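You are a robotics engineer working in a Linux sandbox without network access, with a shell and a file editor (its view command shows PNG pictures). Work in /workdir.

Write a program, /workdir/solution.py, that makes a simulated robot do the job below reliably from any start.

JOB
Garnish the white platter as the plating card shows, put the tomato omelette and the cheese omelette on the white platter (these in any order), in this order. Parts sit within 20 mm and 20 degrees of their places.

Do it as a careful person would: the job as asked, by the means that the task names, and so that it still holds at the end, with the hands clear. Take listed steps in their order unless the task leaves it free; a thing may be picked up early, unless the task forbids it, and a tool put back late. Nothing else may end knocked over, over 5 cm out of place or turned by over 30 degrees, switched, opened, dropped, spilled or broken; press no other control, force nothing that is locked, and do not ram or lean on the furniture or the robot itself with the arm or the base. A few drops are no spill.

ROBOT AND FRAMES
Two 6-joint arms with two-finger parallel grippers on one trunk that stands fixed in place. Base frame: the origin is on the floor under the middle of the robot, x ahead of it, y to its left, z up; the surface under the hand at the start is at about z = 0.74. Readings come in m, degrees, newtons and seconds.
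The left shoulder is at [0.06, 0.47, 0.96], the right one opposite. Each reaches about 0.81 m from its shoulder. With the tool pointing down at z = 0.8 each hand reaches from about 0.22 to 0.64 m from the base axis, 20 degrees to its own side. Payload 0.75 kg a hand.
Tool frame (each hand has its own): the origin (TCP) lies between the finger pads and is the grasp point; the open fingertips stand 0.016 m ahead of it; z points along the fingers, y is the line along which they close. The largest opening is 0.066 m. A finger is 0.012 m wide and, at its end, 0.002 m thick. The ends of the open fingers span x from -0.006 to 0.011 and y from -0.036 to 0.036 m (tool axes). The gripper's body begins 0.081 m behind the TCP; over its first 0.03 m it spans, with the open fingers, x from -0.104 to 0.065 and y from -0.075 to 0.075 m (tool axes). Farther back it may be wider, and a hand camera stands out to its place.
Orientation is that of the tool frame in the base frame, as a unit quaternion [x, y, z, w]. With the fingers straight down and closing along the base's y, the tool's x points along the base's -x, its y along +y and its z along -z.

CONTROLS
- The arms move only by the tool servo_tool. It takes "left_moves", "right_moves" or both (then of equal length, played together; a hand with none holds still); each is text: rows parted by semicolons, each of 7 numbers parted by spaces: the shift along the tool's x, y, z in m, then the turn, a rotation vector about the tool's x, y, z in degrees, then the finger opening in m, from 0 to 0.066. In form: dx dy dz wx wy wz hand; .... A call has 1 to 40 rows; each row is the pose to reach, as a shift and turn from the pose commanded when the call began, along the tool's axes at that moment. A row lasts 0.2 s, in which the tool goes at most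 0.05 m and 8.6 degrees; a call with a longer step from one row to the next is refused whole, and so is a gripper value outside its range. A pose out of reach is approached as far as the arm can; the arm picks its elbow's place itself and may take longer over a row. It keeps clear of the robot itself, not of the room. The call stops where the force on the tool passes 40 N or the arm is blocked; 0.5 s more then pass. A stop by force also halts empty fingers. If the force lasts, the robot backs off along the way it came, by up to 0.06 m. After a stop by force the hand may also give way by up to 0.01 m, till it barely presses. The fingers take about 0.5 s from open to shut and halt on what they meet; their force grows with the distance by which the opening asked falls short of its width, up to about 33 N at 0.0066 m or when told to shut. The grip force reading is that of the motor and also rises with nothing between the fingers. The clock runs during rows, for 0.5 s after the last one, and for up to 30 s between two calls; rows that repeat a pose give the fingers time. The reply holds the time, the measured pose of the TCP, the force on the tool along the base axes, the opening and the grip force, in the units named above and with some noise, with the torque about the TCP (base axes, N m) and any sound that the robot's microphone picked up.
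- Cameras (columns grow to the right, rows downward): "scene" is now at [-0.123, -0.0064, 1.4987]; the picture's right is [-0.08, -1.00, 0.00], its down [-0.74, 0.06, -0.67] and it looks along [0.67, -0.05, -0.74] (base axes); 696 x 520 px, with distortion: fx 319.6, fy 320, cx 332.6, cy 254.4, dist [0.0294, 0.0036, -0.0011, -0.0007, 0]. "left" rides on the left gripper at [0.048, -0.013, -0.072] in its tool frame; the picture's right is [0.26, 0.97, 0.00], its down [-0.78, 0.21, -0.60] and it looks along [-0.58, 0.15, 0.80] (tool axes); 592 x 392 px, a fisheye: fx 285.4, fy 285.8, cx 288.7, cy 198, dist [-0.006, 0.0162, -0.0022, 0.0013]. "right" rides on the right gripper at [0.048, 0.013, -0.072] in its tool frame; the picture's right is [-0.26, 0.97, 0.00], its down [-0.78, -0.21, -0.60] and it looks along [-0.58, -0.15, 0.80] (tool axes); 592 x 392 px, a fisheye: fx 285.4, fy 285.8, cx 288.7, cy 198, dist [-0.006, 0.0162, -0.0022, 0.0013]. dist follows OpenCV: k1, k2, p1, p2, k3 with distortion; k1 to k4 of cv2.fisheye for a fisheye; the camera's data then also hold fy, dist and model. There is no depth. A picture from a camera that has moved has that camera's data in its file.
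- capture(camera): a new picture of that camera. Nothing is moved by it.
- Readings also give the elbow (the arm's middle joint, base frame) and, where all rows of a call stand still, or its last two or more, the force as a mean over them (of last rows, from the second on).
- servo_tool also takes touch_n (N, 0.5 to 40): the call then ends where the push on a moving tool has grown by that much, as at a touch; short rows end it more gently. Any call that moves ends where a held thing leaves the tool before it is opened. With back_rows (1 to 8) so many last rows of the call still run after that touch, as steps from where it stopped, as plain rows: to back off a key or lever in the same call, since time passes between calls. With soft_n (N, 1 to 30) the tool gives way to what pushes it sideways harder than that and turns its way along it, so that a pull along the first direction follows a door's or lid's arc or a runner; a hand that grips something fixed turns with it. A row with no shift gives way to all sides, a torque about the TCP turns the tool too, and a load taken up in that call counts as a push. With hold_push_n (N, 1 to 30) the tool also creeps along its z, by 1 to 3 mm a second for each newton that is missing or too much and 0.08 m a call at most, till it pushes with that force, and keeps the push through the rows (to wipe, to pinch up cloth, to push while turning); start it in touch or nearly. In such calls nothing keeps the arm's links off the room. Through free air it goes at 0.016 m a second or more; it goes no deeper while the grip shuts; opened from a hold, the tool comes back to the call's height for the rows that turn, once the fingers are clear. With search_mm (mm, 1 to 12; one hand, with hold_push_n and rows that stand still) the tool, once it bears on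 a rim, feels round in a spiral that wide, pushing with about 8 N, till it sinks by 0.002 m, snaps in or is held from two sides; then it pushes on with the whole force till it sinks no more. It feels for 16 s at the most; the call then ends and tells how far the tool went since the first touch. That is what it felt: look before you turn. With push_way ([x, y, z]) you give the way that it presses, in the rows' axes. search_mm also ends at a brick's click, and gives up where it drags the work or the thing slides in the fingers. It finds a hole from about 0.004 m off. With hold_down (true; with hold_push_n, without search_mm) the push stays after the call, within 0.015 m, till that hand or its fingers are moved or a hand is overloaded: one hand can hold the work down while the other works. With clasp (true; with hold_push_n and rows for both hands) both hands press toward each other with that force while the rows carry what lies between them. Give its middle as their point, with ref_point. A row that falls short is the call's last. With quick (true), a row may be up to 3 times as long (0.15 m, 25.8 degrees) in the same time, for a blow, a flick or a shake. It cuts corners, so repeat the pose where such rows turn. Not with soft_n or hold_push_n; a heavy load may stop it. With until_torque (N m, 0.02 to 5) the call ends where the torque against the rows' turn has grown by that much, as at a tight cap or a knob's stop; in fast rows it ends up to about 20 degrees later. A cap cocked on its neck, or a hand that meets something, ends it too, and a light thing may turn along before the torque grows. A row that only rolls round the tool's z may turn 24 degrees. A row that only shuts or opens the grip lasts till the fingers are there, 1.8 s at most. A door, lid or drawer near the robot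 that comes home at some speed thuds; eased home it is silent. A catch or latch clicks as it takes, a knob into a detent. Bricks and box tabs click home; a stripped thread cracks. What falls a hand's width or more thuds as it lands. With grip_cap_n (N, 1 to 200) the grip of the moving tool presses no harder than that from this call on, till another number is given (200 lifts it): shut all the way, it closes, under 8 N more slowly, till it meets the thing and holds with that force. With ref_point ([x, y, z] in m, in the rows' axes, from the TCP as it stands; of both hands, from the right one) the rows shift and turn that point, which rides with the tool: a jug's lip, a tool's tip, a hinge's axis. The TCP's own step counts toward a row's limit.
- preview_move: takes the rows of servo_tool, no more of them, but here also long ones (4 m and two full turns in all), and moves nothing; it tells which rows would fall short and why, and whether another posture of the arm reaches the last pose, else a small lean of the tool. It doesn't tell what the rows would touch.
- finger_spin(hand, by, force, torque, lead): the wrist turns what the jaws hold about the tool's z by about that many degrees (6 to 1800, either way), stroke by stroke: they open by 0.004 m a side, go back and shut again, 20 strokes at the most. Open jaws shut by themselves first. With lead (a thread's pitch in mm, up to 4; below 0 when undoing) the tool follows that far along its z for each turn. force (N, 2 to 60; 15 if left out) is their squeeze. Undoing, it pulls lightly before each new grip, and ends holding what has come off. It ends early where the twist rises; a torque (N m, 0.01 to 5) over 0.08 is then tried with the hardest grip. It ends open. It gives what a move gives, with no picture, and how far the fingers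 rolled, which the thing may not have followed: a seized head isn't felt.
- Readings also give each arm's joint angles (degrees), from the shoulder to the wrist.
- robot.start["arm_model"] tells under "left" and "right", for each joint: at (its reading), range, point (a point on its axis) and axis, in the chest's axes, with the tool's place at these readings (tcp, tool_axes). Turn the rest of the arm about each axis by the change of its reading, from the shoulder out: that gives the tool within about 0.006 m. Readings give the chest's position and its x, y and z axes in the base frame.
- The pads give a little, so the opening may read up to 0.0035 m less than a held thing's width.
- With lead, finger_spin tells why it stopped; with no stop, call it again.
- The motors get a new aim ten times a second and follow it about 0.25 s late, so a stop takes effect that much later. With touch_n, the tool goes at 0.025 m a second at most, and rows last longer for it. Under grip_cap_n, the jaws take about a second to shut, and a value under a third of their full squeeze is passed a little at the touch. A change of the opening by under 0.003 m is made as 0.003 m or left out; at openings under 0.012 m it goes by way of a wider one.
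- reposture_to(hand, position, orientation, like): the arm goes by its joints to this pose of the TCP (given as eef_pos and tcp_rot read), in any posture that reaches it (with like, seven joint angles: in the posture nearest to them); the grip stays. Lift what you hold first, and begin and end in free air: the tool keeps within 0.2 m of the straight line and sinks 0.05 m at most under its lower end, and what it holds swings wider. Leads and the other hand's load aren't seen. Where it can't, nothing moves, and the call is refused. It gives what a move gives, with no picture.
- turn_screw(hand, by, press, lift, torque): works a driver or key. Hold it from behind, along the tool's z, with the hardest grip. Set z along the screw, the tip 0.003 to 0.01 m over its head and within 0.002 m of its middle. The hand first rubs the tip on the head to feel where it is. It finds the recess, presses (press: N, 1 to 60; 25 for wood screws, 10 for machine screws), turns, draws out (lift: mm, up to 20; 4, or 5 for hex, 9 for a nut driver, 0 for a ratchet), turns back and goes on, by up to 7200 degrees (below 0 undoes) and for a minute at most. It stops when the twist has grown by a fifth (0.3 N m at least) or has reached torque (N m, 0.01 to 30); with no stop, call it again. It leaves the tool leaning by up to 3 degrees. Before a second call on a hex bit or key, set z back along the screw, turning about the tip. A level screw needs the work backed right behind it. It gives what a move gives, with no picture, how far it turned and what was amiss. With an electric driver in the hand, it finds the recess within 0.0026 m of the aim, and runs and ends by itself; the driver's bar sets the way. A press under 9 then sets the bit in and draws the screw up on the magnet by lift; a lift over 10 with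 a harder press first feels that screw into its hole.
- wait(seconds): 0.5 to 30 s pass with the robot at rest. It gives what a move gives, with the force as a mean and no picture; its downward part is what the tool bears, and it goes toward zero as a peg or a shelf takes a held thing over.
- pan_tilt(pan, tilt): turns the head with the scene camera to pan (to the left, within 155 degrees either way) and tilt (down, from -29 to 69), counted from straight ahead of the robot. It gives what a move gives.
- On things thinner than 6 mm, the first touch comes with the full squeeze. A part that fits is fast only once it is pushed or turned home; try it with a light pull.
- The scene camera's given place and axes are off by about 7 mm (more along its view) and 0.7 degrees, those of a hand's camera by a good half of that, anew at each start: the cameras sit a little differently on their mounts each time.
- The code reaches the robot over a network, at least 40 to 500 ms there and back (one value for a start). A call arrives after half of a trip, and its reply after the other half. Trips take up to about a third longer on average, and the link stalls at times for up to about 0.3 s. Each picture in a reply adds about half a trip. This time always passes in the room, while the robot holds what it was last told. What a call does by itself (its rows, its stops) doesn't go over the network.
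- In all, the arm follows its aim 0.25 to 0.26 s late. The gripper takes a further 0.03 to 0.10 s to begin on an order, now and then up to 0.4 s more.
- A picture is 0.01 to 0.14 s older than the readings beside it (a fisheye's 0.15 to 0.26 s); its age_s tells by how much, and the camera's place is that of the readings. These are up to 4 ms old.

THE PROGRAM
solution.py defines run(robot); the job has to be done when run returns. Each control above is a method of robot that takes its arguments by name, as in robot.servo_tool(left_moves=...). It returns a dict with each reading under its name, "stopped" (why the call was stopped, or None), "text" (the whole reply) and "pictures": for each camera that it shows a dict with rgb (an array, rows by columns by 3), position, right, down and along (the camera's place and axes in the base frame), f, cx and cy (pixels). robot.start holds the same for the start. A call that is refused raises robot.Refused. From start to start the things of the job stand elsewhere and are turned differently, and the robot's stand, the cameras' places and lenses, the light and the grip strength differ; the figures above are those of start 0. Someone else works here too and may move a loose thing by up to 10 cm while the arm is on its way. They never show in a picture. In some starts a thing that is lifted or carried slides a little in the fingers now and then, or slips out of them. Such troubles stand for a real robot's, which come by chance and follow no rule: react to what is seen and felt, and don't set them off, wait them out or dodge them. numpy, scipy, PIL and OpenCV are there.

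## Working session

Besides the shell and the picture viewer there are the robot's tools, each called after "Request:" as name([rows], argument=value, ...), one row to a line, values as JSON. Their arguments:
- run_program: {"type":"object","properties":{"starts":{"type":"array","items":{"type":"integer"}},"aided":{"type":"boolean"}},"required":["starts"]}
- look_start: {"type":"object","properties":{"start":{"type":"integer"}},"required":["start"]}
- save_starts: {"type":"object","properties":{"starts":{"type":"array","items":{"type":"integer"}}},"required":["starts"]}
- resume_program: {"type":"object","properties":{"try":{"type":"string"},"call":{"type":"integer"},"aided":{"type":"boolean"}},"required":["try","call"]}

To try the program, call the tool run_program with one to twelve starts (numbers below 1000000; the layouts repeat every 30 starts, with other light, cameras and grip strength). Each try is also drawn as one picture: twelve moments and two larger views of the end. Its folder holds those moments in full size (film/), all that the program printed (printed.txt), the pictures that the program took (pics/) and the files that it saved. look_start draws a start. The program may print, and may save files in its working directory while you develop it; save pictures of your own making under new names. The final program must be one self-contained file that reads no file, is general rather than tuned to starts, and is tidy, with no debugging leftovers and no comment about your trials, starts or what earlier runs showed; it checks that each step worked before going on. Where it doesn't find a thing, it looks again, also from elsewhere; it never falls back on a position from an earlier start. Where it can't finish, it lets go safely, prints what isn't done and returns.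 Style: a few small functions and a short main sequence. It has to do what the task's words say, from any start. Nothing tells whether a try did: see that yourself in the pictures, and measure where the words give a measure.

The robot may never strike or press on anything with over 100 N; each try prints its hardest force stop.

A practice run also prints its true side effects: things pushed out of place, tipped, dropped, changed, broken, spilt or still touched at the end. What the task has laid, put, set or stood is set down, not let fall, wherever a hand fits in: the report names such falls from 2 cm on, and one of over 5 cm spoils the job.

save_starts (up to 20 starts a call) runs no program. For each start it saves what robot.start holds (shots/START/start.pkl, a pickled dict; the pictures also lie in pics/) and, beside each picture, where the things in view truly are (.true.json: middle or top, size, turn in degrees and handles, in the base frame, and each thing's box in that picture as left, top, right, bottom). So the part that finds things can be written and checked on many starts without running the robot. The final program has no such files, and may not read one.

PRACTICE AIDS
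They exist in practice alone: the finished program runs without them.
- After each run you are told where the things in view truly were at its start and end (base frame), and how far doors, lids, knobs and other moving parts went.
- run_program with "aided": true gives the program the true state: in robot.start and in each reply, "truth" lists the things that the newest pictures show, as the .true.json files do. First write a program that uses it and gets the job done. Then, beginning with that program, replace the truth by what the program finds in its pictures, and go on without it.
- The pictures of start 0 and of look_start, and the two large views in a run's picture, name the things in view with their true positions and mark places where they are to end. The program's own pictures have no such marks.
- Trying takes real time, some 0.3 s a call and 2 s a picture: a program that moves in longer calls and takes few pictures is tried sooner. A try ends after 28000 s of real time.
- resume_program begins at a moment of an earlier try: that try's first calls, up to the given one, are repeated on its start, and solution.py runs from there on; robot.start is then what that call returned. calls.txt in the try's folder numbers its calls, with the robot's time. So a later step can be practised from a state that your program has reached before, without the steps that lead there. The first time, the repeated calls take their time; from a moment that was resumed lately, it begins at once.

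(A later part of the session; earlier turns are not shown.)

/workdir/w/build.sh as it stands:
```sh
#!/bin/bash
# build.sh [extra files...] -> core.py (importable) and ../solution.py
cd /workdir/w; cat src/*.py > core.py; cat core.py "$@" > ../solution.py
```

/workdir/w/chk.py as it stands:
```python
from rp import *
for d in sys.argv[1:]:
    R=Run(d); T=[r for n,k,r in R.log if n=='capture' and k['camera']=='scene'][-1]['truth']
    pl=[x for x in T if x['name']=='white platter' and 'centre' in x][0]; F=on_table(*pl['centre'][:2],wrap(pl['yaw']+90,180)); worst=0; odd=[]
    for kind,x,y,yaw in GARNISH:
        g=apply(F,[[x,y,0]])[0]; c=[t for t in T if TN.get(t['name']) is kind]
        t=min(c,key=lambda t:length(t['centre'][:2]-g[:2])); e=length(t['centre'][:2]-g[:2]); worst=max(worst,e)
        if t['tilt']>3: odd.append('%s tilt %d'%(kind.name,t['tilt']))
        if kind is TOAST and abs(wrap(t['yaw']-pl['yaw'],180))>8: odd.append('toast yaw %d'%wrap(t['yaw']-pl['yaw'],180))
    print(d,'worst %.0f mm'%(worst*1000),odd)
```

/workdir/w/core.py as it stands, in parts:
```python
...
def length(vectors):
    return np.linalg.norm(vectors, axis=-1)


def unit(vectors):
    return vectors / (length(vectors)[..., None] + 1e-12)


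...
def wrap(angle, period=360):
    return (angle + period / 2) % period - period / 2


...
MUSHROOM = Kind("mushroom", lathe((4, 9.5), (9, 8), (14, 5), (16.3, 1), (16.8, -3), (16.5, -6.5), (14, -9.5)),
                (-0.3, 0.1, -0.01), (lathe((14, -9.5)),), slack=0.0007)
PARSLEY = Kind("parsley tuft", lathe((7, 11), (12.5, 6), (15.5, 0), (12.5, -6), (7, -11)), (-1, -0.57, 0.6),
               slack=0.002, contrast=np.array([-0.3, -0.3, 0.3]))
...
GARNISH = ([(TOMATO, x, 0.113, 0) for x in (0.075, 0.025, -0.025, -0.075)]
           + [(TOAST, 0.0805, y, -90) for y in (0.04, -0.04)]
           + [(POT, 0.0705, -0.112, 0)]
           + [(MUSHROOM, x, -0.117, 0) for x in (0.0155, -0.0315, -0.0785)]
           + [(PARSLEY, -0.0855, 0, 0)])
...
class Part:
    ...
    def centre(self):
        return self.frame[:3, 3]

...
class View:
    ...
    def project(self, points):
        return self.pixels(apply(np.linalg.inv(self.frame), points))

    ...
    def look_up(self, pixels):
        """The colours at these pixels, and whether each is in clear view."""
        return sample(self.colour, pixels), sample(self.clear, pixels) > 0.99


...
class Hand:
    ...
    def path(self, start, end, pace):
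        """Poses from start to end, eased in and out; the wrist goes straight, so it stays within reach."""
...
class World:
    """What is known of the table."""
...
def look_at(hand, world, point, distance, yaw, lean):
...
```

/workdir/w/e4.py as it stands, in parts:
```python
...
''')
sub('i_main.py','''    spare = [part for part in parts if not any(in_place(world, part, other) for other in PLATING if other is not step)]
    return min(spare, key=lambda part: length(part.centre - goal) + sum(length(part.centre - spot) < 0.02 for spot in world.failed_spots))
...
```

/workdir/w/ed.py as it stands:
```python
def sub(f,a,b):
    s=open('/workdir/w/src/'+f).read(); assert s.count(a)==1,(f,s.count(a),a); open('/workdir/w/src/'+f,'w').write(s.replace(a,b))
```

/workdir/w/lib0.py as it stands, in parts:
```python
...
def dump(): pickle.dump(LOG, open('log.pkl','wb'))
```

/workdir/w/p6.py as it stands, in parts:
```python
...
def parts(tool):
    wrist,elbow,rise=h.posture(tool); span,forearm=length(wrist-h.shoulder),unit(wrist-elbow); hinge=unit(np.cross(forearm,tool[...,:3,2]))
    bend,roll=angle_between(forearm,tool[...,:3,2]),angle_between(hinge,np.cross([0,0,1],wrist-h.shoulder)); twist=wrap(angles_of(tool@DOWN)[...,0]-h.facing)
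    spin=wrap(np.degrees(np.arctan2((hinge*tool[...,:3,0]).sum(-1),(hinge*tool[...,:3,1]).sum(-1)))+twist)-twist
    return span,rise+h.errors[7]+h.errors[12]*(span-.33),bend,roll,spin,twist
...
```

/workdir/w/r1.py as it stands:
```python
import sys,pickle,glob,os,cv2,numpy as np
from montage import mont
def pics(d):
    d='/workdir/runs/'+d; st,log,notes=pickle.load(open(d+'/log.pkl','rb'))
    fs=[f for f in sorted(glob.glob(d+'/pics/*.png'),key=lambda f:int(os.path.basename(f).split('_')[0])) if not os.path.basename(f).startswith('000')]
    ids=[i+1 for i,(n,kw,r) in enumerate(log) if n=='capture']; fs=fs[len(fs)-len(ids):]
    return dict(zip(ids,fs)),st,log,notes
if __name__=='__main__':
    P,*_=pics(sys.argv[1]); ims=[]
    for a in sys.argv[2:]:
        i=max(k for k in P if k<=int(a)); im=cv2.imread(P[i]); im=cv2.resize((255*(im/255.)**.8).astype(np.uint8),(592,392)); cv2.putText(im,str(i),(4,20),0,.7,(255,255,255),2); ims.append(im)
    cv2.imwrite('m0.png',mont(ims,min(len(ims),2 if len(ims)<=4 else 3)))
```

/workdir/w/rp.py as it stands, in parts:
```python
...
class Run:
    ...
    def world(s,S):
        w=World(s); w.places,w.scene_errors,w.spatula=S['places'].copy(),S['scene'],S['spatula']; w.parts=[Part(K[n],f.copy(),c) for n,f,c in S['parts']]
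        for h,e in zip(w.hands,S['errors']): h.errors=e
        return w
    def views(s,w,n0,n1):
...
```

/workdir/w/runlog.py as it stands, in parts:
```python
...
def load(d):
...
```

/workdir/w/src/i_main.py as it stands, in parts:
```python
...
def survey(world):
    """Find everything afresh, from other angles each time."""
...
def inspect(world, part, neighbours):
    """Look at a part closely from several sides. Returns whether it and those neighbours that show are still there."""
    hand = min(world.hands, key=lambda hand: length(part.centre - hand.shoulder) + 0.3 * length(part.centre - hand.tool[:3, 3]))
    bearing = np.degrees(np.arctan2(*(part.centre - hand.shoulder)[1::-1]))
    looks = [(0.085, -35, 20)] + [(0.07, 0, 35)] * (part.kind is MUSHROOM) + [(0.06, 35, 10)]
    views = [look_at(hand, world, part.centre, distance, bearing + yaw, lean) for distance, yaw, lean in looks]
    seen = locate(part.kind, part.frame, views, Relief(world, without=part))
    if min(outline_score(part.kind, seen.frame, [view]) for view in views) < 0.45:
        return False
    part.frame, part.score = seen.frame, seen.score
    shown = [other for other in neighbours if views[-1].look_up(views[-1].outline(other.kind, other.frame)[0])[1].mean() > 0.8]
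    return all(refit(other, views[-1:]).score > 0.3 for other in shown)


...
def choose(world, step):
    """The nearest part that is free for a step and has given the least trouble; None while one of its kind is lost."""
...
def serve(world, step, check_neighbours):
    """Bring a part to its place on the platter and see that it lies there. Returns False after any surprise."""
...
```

View /workdir/runs/026_start94/film.png

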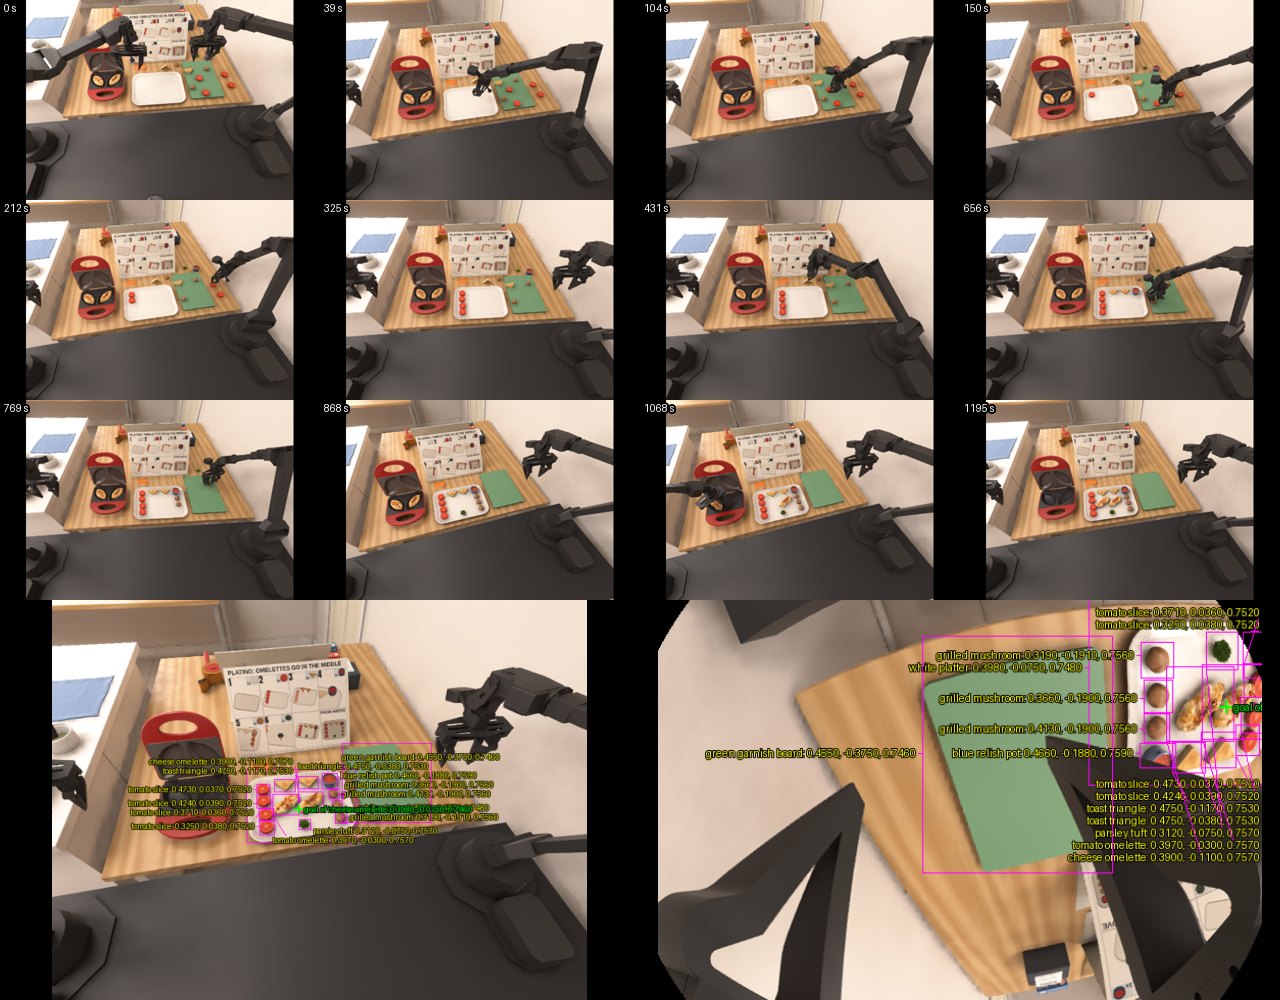

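```bash
cd /workdir/w; cat > q4.py <<'E'
from rp import *
import glob,os,pickle
cv2.setNumThreads(1)
def job(d):
    R=Run(d); out=[]
    for n in R.notes:
        if n[0]=='inspect' and n[4]['parts'][n[5]][0]=='parsley tuft':
            w=R.world(n[4]); p=w.parts[n[5]]; T=[t for t in R.log[n[2]-1][2].get('truth') or [] if t['name']=='parsley tuft']
            if not T or length(T[0]['centre'][:2]-p.centre[:2])>.02: continue
            for v in R.views(w,n[1],n[2]):
                ray=unit(p.centre-v.frame[:3,3]); u=unit(np.cross(ray,[0,0,1])); up=np.cross(u,ray)
                s=np.arange(-60,61)*.0004; G=p.centre+s[None,:,None]*u+s[::-1,None,None]*up
                out.append(dict(d=d,n=n[2],tilt=T[0]['tilt'],yaw=T[0]['yaw'],el=np.degrees(np.arcsin(-ray[2])),az=np.degrees(np.arctan2(ray[1],ray[0])),im=v.look_up(v.project(G))[0],plate=bool(length(p.centre[:2]-w.places[0,:2])<.12)))
    return out
ds=[os.path.basename(os.path.dirname(x)) for x in sorted(glob.glob('/workdir/runs/0*/log.pkl'))]; ds=[d for d in ds if int(d[:3]) in (13,14,18,23,25,26)]
with Pool(2) as p: res=sum(p.map(job,ds,1),[])
pickle.dump(res,open('par.pkl','wb')); print(len(res),np.percentile([r['el'] for r in res],[0,25,50,75,100]).round())
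E
timeout 570 python q4.py; cat > q5.py <<'E'
from rp import *
import pickle
res=[r for r in pickle.load(open('par.pkl','rb')) if r['plate'] and (r['tilt']<10 or r['tilt']>170)]
def prof(r):
    im=r['im']; b=im[...,0]; m=(b<(np.median(b[45:75,45:75])+np.median(np.r_[b[:,:5],b[:,-5:]]))/2)&(im[...,2]>np.median(im[:,:5,2])+.15)
    n,l=cv2.connectedComponents(m.astype(np.uint8)); m=l==np.bincount(l[40:80,40:80].ravel()[l[40:80,40:80].ravel()>0]).argmax()
    ys,xs=np.nonzero(m); P=np.c_[xs-xs.mean(),ys.mean()-ys]*.4; th=np.radians(np.arange(0,360,5)); a=np.arctan2(P[:,0],P[:,1])
    return np.array([length(P)[abs(wrap(np.degrees(a-t)))<3].max() for t in th])
for r in res: r['p']=prof(r); r['h3']=(r['p']*np.cos(3*np.radians(np.arange(0,360,5)))).mean()*2
for lo,hi in ((0,55),(55,90)):
    for t in (0,180):
        h=[r['h3'] for r in res if lo<r['el']<=hi and abs(r['tilt']-t)<10]; print(lo,hi,t,len(h),np.round([np.mean(h),np.std(h)],2) if h else '',np.round(h,2) if t else '')
up=sorted([r for r in res if r['el']>55 and r['tilt']<10],key=lambda r:wrap(r['yaw']-r['az'])); dn=[r for r in res if r['el']>55 and r['tilt']>170]
rows=[np.roll(r['p']-r['p'].mean(),int(round((r['yaw']-r['az'])/5))) for r in up]+[np.zeros(72)-3]+[r['p']-r['p'].mean() for r in dn]
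a=cv2.resize((128+np.array(rows)*55).clip(0,255).astype(np.uint8),None,fx=7,fy=10,interpolation=cv2.INTER_NEAREST); cv2.imwrite('m0.png',a)
E
python q5.py
```

```text
198 [33. 49. 52. 60. 63.]
0 55 0 45 [-0.04  0.14] 
0 55 180 3 [-0.13  0.01] [-0.14 -0.12 -0.14]
55 90 0 45 [-0.15  0.15] 
55 90 180 3 [-0.23  0.14] [-0.35 -0.03 -0.29]
```

View /workdir/w/m0.png

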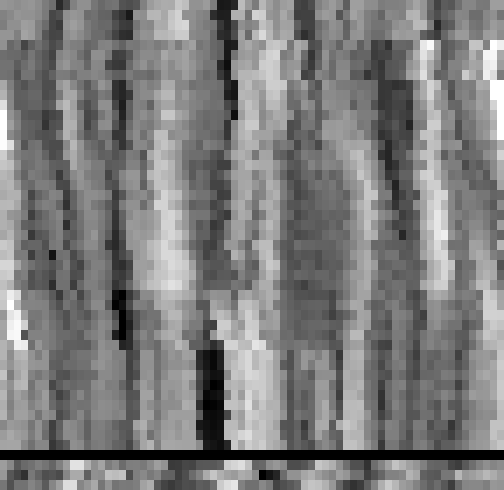

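```bash
cd /workdir/w; cp -r src src_v26; python chk.py 014_start64 018_start76; cat > e5.py <<'E'
from ed import sub
sub('i_main.py','''    looks = [(0.085, -35, 20)] + [(0.07, 0, 35)] * (part.kind is MUSHROOM) + [(0.06, 35, 10)]
''','''    looks = [(0.085, -35, 20), *{MUSHROOM: [(0.07, 0, 35)], PARSLEY: [(0.05, 0, -20)]}.get(part.kind, []), (0.06, 35, 10)]
''')
E
python e5.py; cat > x5_tail.py <<'E'
def _run(robot):
    world=World(robot); survey(world)
    step=GARNISH[-1]
    for k in range(3):
        if serve(world,step,False): break
        survey(world)
    p=choose(world,step)
    for yaw in (-40,40): look_at(world.hands[1],world,p.centre,.05,45+yaw,-20)
E
./build.sh dev_tail.py x5_tail.py
```

```text
014_start64 worst 5 mm ['toast triangle tilt 180', 'parsley tuft tilt 180']
018_start76 worst 12 mm ['parsley tuft tilt 180']
```

Request:
run_program(starts=[124,106,136,264,120,122,127,130], aided=true)

```text
start 124: the program ran to its end; ended at 130 s after 76 calls; force stops 0; side effects: none; picture: runs/027_start124/film.png
truly, at the start (base frame, m): white platter middle [0.398, -0.074, 0.748], turned -91.0 degrees; tomato slice middle [0.445, -0.355, 0.758], turned -118.0 degrees; tomato slice middle [0.377, -0.55, 0.746], turned 141.0 degrees; tomato slice middle [0.326, -0.365, 0.758], turned -83.0 degrees; tomato slice middle [0.471, -0.541, 0.746], turned -138.0 degrees; grilled mushroom middle [0.524, -0.429, 0.762], turned 105.0 degrees; grilled mushroom middle [0.374, -0.293, 0.762], turned 25.0 degrees; grilled mushroom middle [0.594, -0.234, 0.75], turned -101.0 degrees; toast triangle middle [0.513, -0.3, 0.759], turned 98.0 degrees; toast triangle middle [0.566, -0.147, 0.759], turned -96.0 degrees; blue relish pot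 middle [0.644, -0.476, 0.753], turned -13.0 degrees; parsley tuft middle [0.666, -0.396, 0.751], turned -87.0 degrees; tomato omelette middle [0.455, 0.297, 0.787]; white platter top [0.398, -0.074, 0.746], turned -91.0 degrees; cheese omelette middle [0.455, 0.193, 0.788]; green garnish board middle [0.455, -0.375, 0.746], turned -90.0 degrees
truly, at the end (base frame, m): white platter middle [0.398, -0.074, 0.748], turned -91.0 degrees; tomato slice middle [0.377, -0.55, 0.746], turned 141.0 degrees; tomato slice middle [0.326, -0.365, 0.758], turned -83.0 degrees; grilled mushroom middle [0.374, -0.293, 0.762], turned 25.0 degrees; grilled mushroom middle [0.594, -0.234, 0.75], turned -101.0 degrees; toast triangle middle [0.566, -0.147, 0.759], turned -96.0 degrees; blue relish pot middle [0.644, -0.476, 0.753], turned -13.0 degrees; parsley tuft middle [0.31, -0.076, 0.757], turned -86.0 degrees; tomato omelette middle [0.455, 0.297, 0.787]; white platter top [0.398, -0.074, 0.746], turned -91.0 degrees; cheese omelette middle [0.455, 0.193, 0.788]; stoneware mixing bowl middle [0.42, 0.65, 0.945], turned 90.0 degrees; orange turning spatula middle [0.593, -0.053, 0.746], turned 88.0 degrees; omelette iron lid middle [0.559, 0.245, 0.876], turned to 104.0 degrees (shut 0.0, open 104.0); green garnish board middle [0.455, -0.375, 0.746], turned -90.0 degrees; ramekin middle [0.62, 0.59, 0.923], turned 90.0 degrees
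truly, parts that move: omelette iron lid turns from 0 (shut) to 104 (open) degrees: 104 at the start, 104 to 104 on the way, 104 at the end
calls 76 {'survey': 1, 'pick_up': 1, 'put_down': 1} 131s 289 MB

start 106: the program ran to its end; ended at 162 s after 80 calls; force stops 0; side effects: none; picture: runs/027_start106/film.png
truly, at the start (base frame, m): white platter middle [0.395, -0.072, 0.748], turned -89.0 degrees; tomato slice middle [0.285, -0.297, 0.754], turned 180.0 degrees; tomato slice middle [0.33, -0.525, 0.746], turned 93.0 degrees; tomato slice middle [0.581, -0.541, 0.746], turned 93.0 degrees; tomato slice middle [0.492, -0.552, 0.746], turned -53.0 degrees; grilled mushroom middle [0.425, -0.296, 0.762], turned 70.0 degrees; grilled mushroom middle [0.501, -0.375, 0.762], turned 31.0 degrees; grilled mushroom middle [0.302, -0.421, 0.762], turned 23.0 degrees; toast triangle middle [0.489, -0.295, 0.759], turned -99.0 degrees; toast triangle middle [0.591, -0.283, 0.759], turned 85.0 degrees; blue relish pot middle [0.626, -0.386, 0.761], turned 60.0 degrees; parsley tuft middle [0.63, -0.158, 0.751], turned 92.0 degrees; tomato omelette middle [0.455, 0.296, 0.787]; white platter top [0.395, -0.072, 0.746], turned -89.0 degrees; cheese omelette middle [0.455, 0.193, 0.788]; green garnish board middle [0.455, -0.375, 0.746], turned -90.0 degrees
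truly, at the end (base frame, m): white platter middle [0.395, -0.072, 0.748], turned -89.0 degrees; tomato slice middle [0.285, -0.297, 0.754], turned 180.0 degrees; tomato slice middle [0.33, -0.525, 0.746], turned 93.0 degrees; grilled mushroom middle [0.425, -0.296, 0.762], turned 70.0 degrees; grilled mushroom middle [0.302, -0.421, 0.762], turned 23.0 degrees; toast triangle middle [0.489, -0.295, 0.759], turned -99.0 degrees; toast triangle middle [0.591, -0.283, 0.759], turned 85.0 degrees; blue relish pot middle [0.626, -0.386, 0.761], turned 60.0 degrees; parsley tuft middle [0.308, -0.074, 0.757], turned 109.0 degrees; tomato omelette middle [0.455, 0.296, 0.787]; white platter top [0.395, -0.072, 0.746], turned -89.0 degrees; cheese omelette middle [0.455, 0.193, 0.788]; stoneware mixing bowl middle [0.42, 0.65, 0.945], turned 90.0 degrees; orange turning spatula middle [0.574, -0.053, 0.746], turned 94.0 degrees; green garnish board middle [0.455, -0.375, 0.746], turned -90.0 degrees; omelette iron lid middle [0.559, 0.245, 0.876], turned to 104.0 degrees (shut 0.0, open 104.0)
truly, parts that move: omelette iron lid turns from 0 (shut) to 104 (open) degrees: 104 at the start, 104 to 104 on the way, 104 at the end
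calls 80 {'survey': 1, 'pick_up': 1, 'put_down': 1} 146s 272 MB

start 136: the program ran to its end; ended at 153 s after 78 calls; force stops 0; side effects: none; picture: runs/027_start136/film.png
truly, at the start (base frame, m): white platter middle [0.395, -0.072, 0.748], turned -89.0 degrees; tomato slice middle [0.285, -0.297, 0.754], turned 180.0 degrees; tomato slice middle [0.33, -0.525, 0.746], turned 93.0 degrees; tomato slice middle [0.581, -0.541, 0.746], turned 93.0 degrees; tomato slice middle [0.492, -0.552, 0.746], turned -53.0 degrees; grilled mushroom middle [0.425, -0.296, 0.762], turned 70.0 degrees; grilled mushroom middle [0.501, -0.375, 0.762], turned 31.0 degrees; grilled mushroom middle [0.302, -0.421, 0.762], turned 23.0 degrees; toast triangle middle [0.489, -0.295, 0.759], turned -99.0 degrees; toast triangle middle [0.591, -0.283, 0.759], turned 85.0 degrees; blue relish pot middle [0.626, -0.386, 0.761], turned 60.0 degrees; parsley tuft middle [0.63, -0.158, 0.751], turned 92.0 degrees; tomato omelette middle [0.455, 0.296, 0.787]; white platter top [0.395, -0.072, 0.746], turned -89.0 degrees; cheese omelette middle [0.455, 0.193, 0.788]; green garnish board middle [0.455, -0.375, 0.746], turned -90.0 degrees
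truly, at the end (base frame, m): white platter middle [0.395, -0.072, 0.748], turned -89.0 degrees; tomato slice middle [0.285, -0.297, 0.754], turned 180.0 degrees; tomato slice middle [0.33, -0.525, 0.746], turned 93.0 degrees; grilled mushroom middle [0.425, -0.296, 0.762], turned 70.0 degrees; grilled mushroom middle [0.302, -0.421, 0.762], turned 23.0 degrees; toast triangle middle [0.489, -0.295, 0.759], turned -99.0 degrees; toast triangle middle [0.591, -0.283, 0.759], turned 85.0 degrees; blue relish pot middle [0.626, -0.386, 0.761], turned 60.0 degrees; parsley tuft middle [0.31, -0.074, 0.757], turned 110.0 degrees; tomato omelette middle [0.455, 0.296, 0.787]; white platter top [0.395, -0.072, 0.746], turned -89.0 degrees; cheese omelette middle [0.455, 0.193, 0.788]; stoneware mixing bowl middle [0.42, 0.65, 0.945], turned 90.0 degrees; orange turning spatula middle [0.574, -0.053, 0.746], turned 94.0 degrees; green garnish board middle [0.455, -0.375, 0.746], turned -90.0 degrees; omelette iron lid middle [0.559, 0.245, 0.876], turned to 104.0 degrees (shut 0.0, open 104.0)
truly, parts that move: omelette iron lid turns from 0 (shut) to 104 (open) degrees: 104 at the start, 104 to 104 on the way, 104 at the end
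calls 78 {'survey': 1, 'pick_up': 1, 'put_down': 1} 153s 269 MB

start 264: the program ran to its end; ended at 134 s after 80 calls; force stops 0; side effects: none; picture: runs/027_start264/film.png
truly, at the start (base frame, m): white platter middle [0.502, -0.06, 0.748], turned -86.0 degrees; tomato slice middle [0.527, -0.303, 0.758], turned 65.0 degrees; tomato slice middle [0.473, -0.445, 0.758], turned 129.0 degrees; tomato slice middle [0.401, -0.445, 0.758], turned 13.0 degrees; tomato slice middle [0.619, -0.297, 0.758], turned 38.0 degrees; grilled mushroom middle [0.426, -0.241, 0.753], turned -1.0 degrees; grilled mushroom middle [0.421, -0.531, 0.75], turned 160.0 degrees; grilled mushroom middle [0.409, -0.333, 0.762], turned 55.0 degrees; toast triangle middle [0.497, -0.53, 0.747], turned 111.0 degrees; toast triangle middle [0.623, -0.376, 0.759], turned 171.0 degrees; blue relish pot middle [0.658, -0.51, 0.753], turned 96.0 degrees; parsley tuft middle [0.741, -0.457, 0.751], turned -166.0 degrees; tomato omelette middle [0.555, 0.297, 0.787]; white platter top [0.502, -0.06, 0.746], turned -86.0 degrees; cheese omelette middle [0.555, 0.193, 0.788]; omelette iron lid middle [0.659, 0.245, 0.876], turned to 104.0 degrees (shut 0.0, open 104.0)
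truly, at the end (base frame, m): white platter middle [0.502, -0.06, 0.748], turned -86.0 degrees; tomato slice middle [0.527, -0.303, 0.758], turned 65.0 degrees; tomato slice middle [0.619, -0.297, 0.758], turned 38.0 degrees; grilled mushroom middle [0.426, -0.241, 0.753], turned -1.0 degrees; grilled mushroom middle [0.421, -0.531, 0.75], turned 160.0 degrees; toast triangle middle [0.497, -0.53, 0.747], turned 111.0 degrees; toast triangle middle [0.623, -0.376, 0.759], turned 171.0 degrees; blue relish pot middle [0.658, -0.51, 0.753], turned 96.0 degrees; parsley tuft middle [0.419, -0.06, 0.757], turned -149.0 degrees; tomato omelette middle [0.555, 0.297, 0.787]; white platter top [0.502, -0.06, 0.746], turned -86.0 degrees; cheese omelette middle [0.555, 0.193, 0.788]; orange turning spatula middle [0.695, -0.063, 0.746], turned 88.0 degrees; stoneware mixing bowl middle [0.52, 0.65, 0.945], turned 90.0 degrees; green garnish board middle [0.555, -0.375, 0.746], turned -90.0 degrees; omelette iron lid middle [0.659, 0.245, 0.876], turned to 104.0 degrees (shut 0.0, open 104.0)
truly, parts that move: omelette iron lid turns from 0 (shut) to 104 (open) degrees: 104 at the start, 104 to 104 on the way, 104 at the end
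calls 80 {'survey': 1, 'pick_up': 1, 'put_down': 1} 142s 273 MB

start 120: the program ran to its end; ended at 363 s after 183 calls; force stops 1, the hardest at 40 N; side effects: none; picture: runs/027_start120/film.png
truly, at the start (base frame, m): white platter middle [0.511, -0.075, 0.748], turned -88.0 degrees; tomato slice middle [0.403, -0.294, 0.758], turned 80.0 degrees; tomato slice middle [0.435, -0.541, 0.746], turned 120.0 degrees; tomato slice middle [0.507, -0.385, 0.758], turned 140.0 degrees; tomato slice middle [0.503, -0.307, 0.758], turned -70.0 degrees; grilled mushroom middle [0.498, -0.454, 0.762], turned 28.0 degrees; grilled mushroom middle [0.672, -0.418, 0.762], turned 164.0 degrees; grilled mushroom middle [0.64, -0.493, 0.755], turned -148.0 degrees; toast triangle middle [0.592, -0.321, 0.759], turned -100.0 degrees; toast triangle middle [0.418, -0.39, 0.759], turned -161.0 degrees; blue relish pot middle [0.715, -0.513, 0.753], turned 85.0 degrees; parsley tuft middle [0.775, -0.396, 0.751], turned -32.0 degrees; tomato omelette middle [0.555, 0.296, 0.787]; white platter top [0.511, -0.075, 0.746], turned -88.0 degrees; cheese omelette middle [0.555, 0.193, 0.788]; green garnish board middle [0.555, -0.375, 0.746], turned -90.0 degrees
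truly, at the end (base frame, m): white platter middle [0.48, -0.032, 0.748], turned -88.0 degrees; tomato slice middle [0.401, -0.293, 0.758], turned 80.0 degrees; grilled mushroom middle [0.669, -0.418, 0.762], turned 164.0 degrees; grilled mushroom middle [0.64, -0.493, 0.755], turned -148.0 degrees; toast triangle middle [0.59, -0.321, 0.759], turned -100.0 degrees; blue relish pot middle [0.715, -0.513, 0.753], turned 85.0 degrees; parsley tuft middle [0.394, -0.035, 0.757], turned -18.0 degrees; tomato omelette middle [0.555, 0.296, 0.787]; white platter top [0.48, -0.032, 0.746], turned -88.0 degrees; cheese omelette middle [0.555, 0.193, 0.788]; orange turning spatula middle [0.695, -0.064, 0.746], turned 88.0 degrees; stoneware mixing bowl middle [0.52, 0.65, 0.945], turned 90.0 degrees; green garnish board middle [0.553, -0.375, 0.746], turned -90.0 degrees; omelette iron lid middle [0.659, 0.245, 0.876], turned to 104.0 degrees (shut 0.0, open 104.0); silicone spoon spatula middle [0.41, 0.817, 0.906], turned -90.0 degrees; plating card middle [0.839, -0.115, 0.873], turned -90.0 degrees
truly, parts that move: omelette iron lid turns from 0 (shut) to 104 (open) degrees: 104 at the start, 104 to 104 on the way, 104 at the end
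calls 183 {'survey': 3, 'pick_up': 2, 'put_down': 1} 282s 291 MB

start 122: the program ran to its end; ended at 161 s after 76 calls; force stops 0; side effects: none; picture: runs/027_start122/film.png
truly, at the start (base frame, m): white platter middle [0.415, -0.076, 0.748], turned -87.0 degrees; tomato slice middle [0.322, -0.531, 0.746], turned 18.0 degrees; tomato slice middle [0.314, -0.348, 0.758], turned 71.0 degrees; tomato slice middle [0.329, -0.445, 0.758], turned 0.0 degrees; tomato slice middle [0.402, -0.356, 0.758], turned -53.0 degrees; grilled mushroom middle [0.487, -0.328, 0.762], turned 122.0 degrees; grilled mushroom middle [0.435, -0.443, 0.762], turned -97.0 degrees; grilled mushroom middle [0.577, -0.531, 0.75], turned -158.0 degrees; toast triangle middle [0.524, -0.457, 0.759], turned -8.0 degrees; toast triangle middle [0.649, -0.378, 0.747], turned 111.0 degrees; blue relish pot middle [0.419, -0.535, 0.753], turned 154.0 degrees; parsley tuft middle [0.518, -0.519, 0.751], turned 131.0 degrees; tomato omelette middle [0.455, 0.297, 0.787]; white platter top [0.415, -0.076, 0.746], turned -87.0 degrees; cheese omelette middle [0.455, 0.193, 0.788]; omelette iron lid middle [0.559, 0.245, 0.876], turned to 104.0 degrees (shut 0.0, open 104.0)
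truly, at the end (base frame, m): white platter middle [0.415, -0.076, 0.748], turned -87.0 degrees; tomato slice middle [0.322, -0.531, 0.746], turned 18.0 degrees; tomato slice middle [0.314, -0.348, 0.758], turned 71.0 degrees; tomato slice middle [0.329, -0.445, 0.758], turned 0.0 degrees; toast triangle middle [0.649, -0.378, 0.747], turned 111.0 degrees; blue relish pot middle [0.419, -0.535, 0.753], turned 154.0 degrees; parsley tuft middle [0.328, -0.082, 0.757], turned 104.0 degrees; tomato omelette middle [0.455, 0.297, 0.787]; white platter top [0.415, -0.076, 0.746], turned -87.0 degrees; cheese omelette middle [0.455, 0.193, 0.788]; stoneware mixing bowl middle [0.42, 0.65, 0.945], turned 90.0 degrees; orange turning spatula middle [0.595, -0.063, 0.746], turned 88.0 degrees; green garnish board middle [0.455, -0.375, 0.746], turned -90.0 degrees; omelette iron lid middle [0.559, 0.245, 0.876], turned to 104.0 degrees (shut 0.0, open 104.0); ramekin middle [0.62, 0.59, 0.923], turned 90.0 degrees; silicone spoon spatula middle [0.31, 0.817, 0.906], turned -90.0 degrees
truly, parts that move: omelette iron lid turns from 0 (shut) to 104 (open) degrees: 104 at the start, 104 to 104 on the way, 104 at the end
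calls 76 {'survey': 1, 'pick_up': 1, 'put_down': 1} 152s 277 MB

start 127: the program ran to its end; ended at 152 s after 79 calls; force stops 0; side effects: none; picture: runs/027_start127/film.png
truly, at the start (base frame, m): white platter middle [0.397, -0.068, 0.748], turned -90.0 degrees; tomato slice middle [0.498, -0.485, 0.755], turned -44.0 degrees; tomato slice middle [0.557, -0.302, 0.758], turned -160.0 degrees; tomato slice middle [0.375, -0.375, 0.758], turned 66.0 degrees; tomato slice middle [0.403, -0.301, 0.758], turned -72.0 degrees; grilled mushroom middle [0.559, -0.169, 0.75], turned 91.0 degrees; grilled mushroom middle [0.528, -0.413, 0.762], turned -172.0 degrees; grilled mushroom middle [0.389, -0.531, 0.75], turned -31.0 degrees; toast triangle middle [0.475, -0.326, 0.759], turned -84.0 degrees; toast triangle middle [0.623, -0.502, 0.751], turned 165.0 degrees; blue relish pot middle [0.645, -0.421, 0.753], turned 161.0 degrees; parsley tuft middle [0.677, -0.353, 0.751], turned 21.0 degrees; tomato omelette middle [0.455, 0.296, 0.787]; white platter top [0.397, -0.068, 0.746], turned -90.0 degrees; cheese omelette middle [0.455, 0.193, 0.788]; green garnish board middle [0.454, -0.37, 0.746], turned -92.0 degrees
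truly, at the end (base frame, m): white platter middle [0.397, -0.068, 0.748], turned -90.0 degrees; tomato slice middle [0.557, -0.302, 0.758], turned -160.0 degrees; tomato slice middle [0.375, -0.375, 0.758], turned 66.0 degrees; tomato slice middle [0.403, -0.301, 0.758], turned -72.0 degrees; grilled mushroom middle [0.559, -0.169, 0.75], turned 91.0 degrees; grilled mushroom middle [0.389, -0.531, 0.75], turned -31.0 degrees; toast triangle middle [0.475, -0.326, 0.759], turned -84.0 degrees; toast triangle middle [0.623, -0.502, 0.751], turned 165.0 degrees; blue relish pot middle [0.645, -0.421, 0.753], turned 161.0 degrees; parsley tuft middle [0.313, -0.068, 0.757], turned -5.0 degrees; tomato omelette middle [0.455, 0.296, 0.787]; white platter top [0.397, -0.068, 0.746], turned -90.0 degrees; cheese omelette middle [0.455, 0.193, 0.788]; stoneware mixing bowl middle [0.42, 0.65, 0.945], turned 90.0 degrees; orange turning spatula middle [0.583, -0.029, 0.746], turned 85.0 degrees; green garnish board middle [0.454, -0.37, 0.746], turned -92.0 degrees
truly, parts that move: omelette iron lid turns from 0 (shut) to 104 (open) degrees: 104 at the start, 104 to 104 on the way, 104 at the end
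calls 79 {'survey': 1, 'pick_up': 1, 'put_down': 1} 146s 271 MB

start 130: the program ran to its end; ended at 134 s after 75 calls; force stops 0; side effects: none; picture: runs/027_start130/film.png
truly, at the start (base frame, m): white platter middle [0.409, -0.048, 0.748], turned -95.0 degrees; tomato slice middle [0.425, -0.537, 0.746], turned -8.0 degrees; tomato slice middle [0.302, -0.361, 0.758], turned 51.0 degrees; tomato slice middle [0.332, -0.577, 0.746], turned 43.0 degrees; tomato slice middle [0.388, -0.309, 0.758], turned 92.0 degrees; grilled mushroom middle [0.398, -0.431, 0.762], turned -112.0 degrees; grilled mushroom middle [0.329, -0.447, 0.762], turned 21.0 degrees; grilled mushroom middle [0.304, -0.278, 0.762], turned -80.0 degrees; toast triangle middle [0.648, -0.465, 0.747], turned 120.0 degrees; toast triangle middle [0.59, -0.304, 0.759], turned -5.0 degrees; blue relish pot middle [0.541, -0.493, 0.761], turned -7.0 degrees; parsley tuft middle [0.492, -0.384, 0.763], turned 39.0 degrees; tomato omelette middle [0.455, 0.296, 0.787]; white platter top [0.409, -0.048, 0.746], turned -95.0 degrees; cheese omelette middle [0.455, 0.193, 0.788]; green garnish board middle [0.455, -0.375, 0.746], turned -90.0 degrees
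truly, at the end (base frame, m): white platter middle [0.409, -0.049, 0.748], turned -95.0 degrees; tomato slice middle [0.425, -0.537, 0.746], turned -8.0 degrees; tomato slice middle [0.302, -0.361, 0.758], turned 51.0 degrees; tomato slice middle [0.332, -0.577, 0.746], turned 43.0 degrees; grilled mushroom middle [0.329, -0.447, 0.762], turned 21.0 degrees; grilled mushroom middle [0.304, -0.278, 0.762], turned -80.0 degrees; toast triangle middle [0.648, -0.465, 0.747], turned 120.0 degrees; toast triangle middle [0.59, -0.304, 0.759], turned -5.0 degrees; blue relish pot middle [0.541, -0.493, 0.761], turned -7.0 degrees; parsley tuft middle [0.325, -0.041, 0.757], turned 18.0 degrees; tomato omelette middle [0.455, 0.296, 0.787]; white platter top [0.409, -0.049, 0.746], turned -95.0 degrees; cheese omelette middle [0.455, 0.193, 0.788]; stoneware mixing bowl middle [0.42, 0.65, 0.945], turned 90.0 degrees; orange turning spatula middle [0.595, -0.064, 0.746], turned 88.0 degrees; omelette iron lid middle [0.559, 0.245, 0.876], turned to 104.0 degrees (shut 0.0, open 104.0)
truly, parts that move: omelette iron lid turns from 0 (shut) to 104 (open) degrees: 104 at the start, 104 to 104 on the way, 104 at the end
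calls 75 {'survey': 1, 'pick_up': 1, 'put_down': 1} 139s 270 MB
```

```bash
cd /workdir/w; cut -c1-170 ../runs/027_start120/trace.txt | head -50; python - <<'E'
import pickle,numpy as np
st,log,notes=pickle.load(open('/workdir/runs/027_start120/log.pkl','rb')); last=None
for i,(n,k,r) in enumerate(log):
    for t in r.get('truth') or []:
        if n=='capture' and t['name']=='white platter' and 'centre' in t and t['centre']!=last: last=t['centre']; print(i+1,last)
E
```

```text
  39 SURVEY 13 [ 0.5071 -0.0726  1.7457] rel0.94 par0.95 tom0.93 tom0.94 tom0.89 tom0.79 ome0.63 ome0.71 toa0.92 toa0.84 mus0.96 mus0.90 mus0.88 undone 13
  45 inspect parsley tuft False 0.95 [ 770 -394  750] t0 y1
  49   STOPPED stopped in row 5 (right hand): the force on the tool passed its limit at 40 N (the readings are from after the stop); the commanded pose is now the measure
  87 SURVEY 13 [ 0.4763 -0.03    2.2951] rel0.93 par0.95 tom0.92 tom0.97 tom0.97 tom0.95 ome0.80 ome0.76 toa0.95 toa0.86 mus0.97 mus0.86 mus0.89 undone 13
  93 inspect parsley tuft True 0.94 [ 771 -395  751] t0 y0
  93   plan r c6.6 pick [ 765 -393  764] [  8  40 -10] o51 | place [17 40  0] o41 goal [391 -33 757] t0 y17
  97       settle 3 [ 0.  0. -1.] lead [-1.7 -3.6 -2.5] o51.2
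  98     hover 0.92 [0.3 0.  0.3]
 102       settle 4 [-0.7 -1.   7.7] lead [ -5.9  -3.6 -15.8] o51.2
 106       settle 4 [ 0.6 -0.4 14.5] lead [ -6.3  -3.5 -22.6] o51.2
 107   STOPPED stopped in row 5 (right hand): the held thing left the tool; the commanded pose is now the measured one
 109   pick False open 0.0 width 31.0
 147 SURVEY 13 [ 0.4768 -0.0315  2.1344] rel0.97 par0.94 tom1.00 tom0.96 tom0.99 tom0.96 ome0.75 ome0.75 toa0.89 toa0.89 mus0.96 mus0.94 mus0.89 undone 13
 153 inspect parsley tuft True 0.94 [ 768 -401  750] t0 y1
 153   plan r c9.2 pick [ 760 -398  762] [-37  47  12] o38 | place [-13  48   0] o41 goal [391 -35 757] t0 y-12
 155       settle 1 [ 0.  -0.2 -0.4] lead [-0.2  3.   1.1] o39.1
 156     hover 0.92 [-0.  -0.5  0.1]
 158       settle 2 [0.4 0.6 0.6] lead [-0.9  1.7 -6. ] o39.1
 162       settle 4 [1.3 0.3 0.4] lead [-3.4  0.6 -8.1] o39.1
 164   pick True open 33.5 width 31.0
 169       settle 4 [-0.2  1.1 -0.4] lead [-4.   4.8  2.3] o33.5
 171       settle 2 [-0.   0.6  0.9] lead [-3.9  3.7 -0.8] o33.5
 173   put True
 179 inspect parsley tuft True 0.90 [391 -36 753] t0 y-13
4 [0.511, -0.075, 0.748]
14 [0.48, -0.032, 0.748]
```

```bash
cd /workdir/w; ls; ls src; wc -l src/*; diff -r src src_v26; cat build.sh
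```

```text
build.sh
c1.py
c2.py
c24.png
c3.py
c4.png
c4.py
cal.pkl
calib.py
cam.py
card_pin.png
card_rect.png
chk.py
core.py
dev_tail.py
e1.py
e2.py
e3.py
e4.py
e5.py
ed.py
g1.py
g2.py
g3.py
kin.py
lib0.py
m0.png
m1.png
m1.py
m2.py
m3.py
m4.py
m5.py
m6.py
m7.py
m8.py
montage.py
mounts.pkl
o1.py
o2.py
o3.py
o4.py
o5.py
o6.py
o7.py
o8.py
o9.py
p1.py
p2.py
p3.py
p4.py
p5.py
p6.py
p7.py
p8.py
p9.py
par.pkl
q1.py
q2.py
q3.py
q4.py
q5.py
r1.py
r2.py
resume.py
resume_tail.py
rp.py
runlog.py
s1.py
s2.py
s3.py
s4.py
scenes.pkl
src
src_v26
tr.sh
truth.py
x1_tail.py
x2_tail.py
x3_tail.py
x5_tail.py
a_geometry.py
b_things.py
c_view.py
d_hand.py
e_calibrate.py
f_world.py
g_find.py
h_plan.py
i_main.py
   90 src/a_geometry.py
   72 src/b_things.py
  126 src/c_view.py
  133 src/d_hand.py
   63 src/e_calibrate.py
  169 src/f_world.py
  174 src/g_find.py
  129 src/h_plan.py
  170 src/i_main.py
 1126 total
diff -r src/i_main.py src_v26/i_main.py
50c50
<     looks = [(0.085, -35, 20), *{MUSHROOM: [(0.07, 0, 35)], PARSLEY: [(0.05, 0, -20)]}.get(part.kind, []), (0.06, 35, 10)]
---
>     looks = [(0.085, -35, 20)] + [(0.07, 0, 35)] * (part.kind is MUSHROOM) + [(0.06, 35, 10)]
#!/bin/bash
# build.sh [extra files...] -> core.py (importable) and ../solution.py
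cd /workdir/w; cat src/*.py > core.py; cat core.py "$@" > ../solution.py
```

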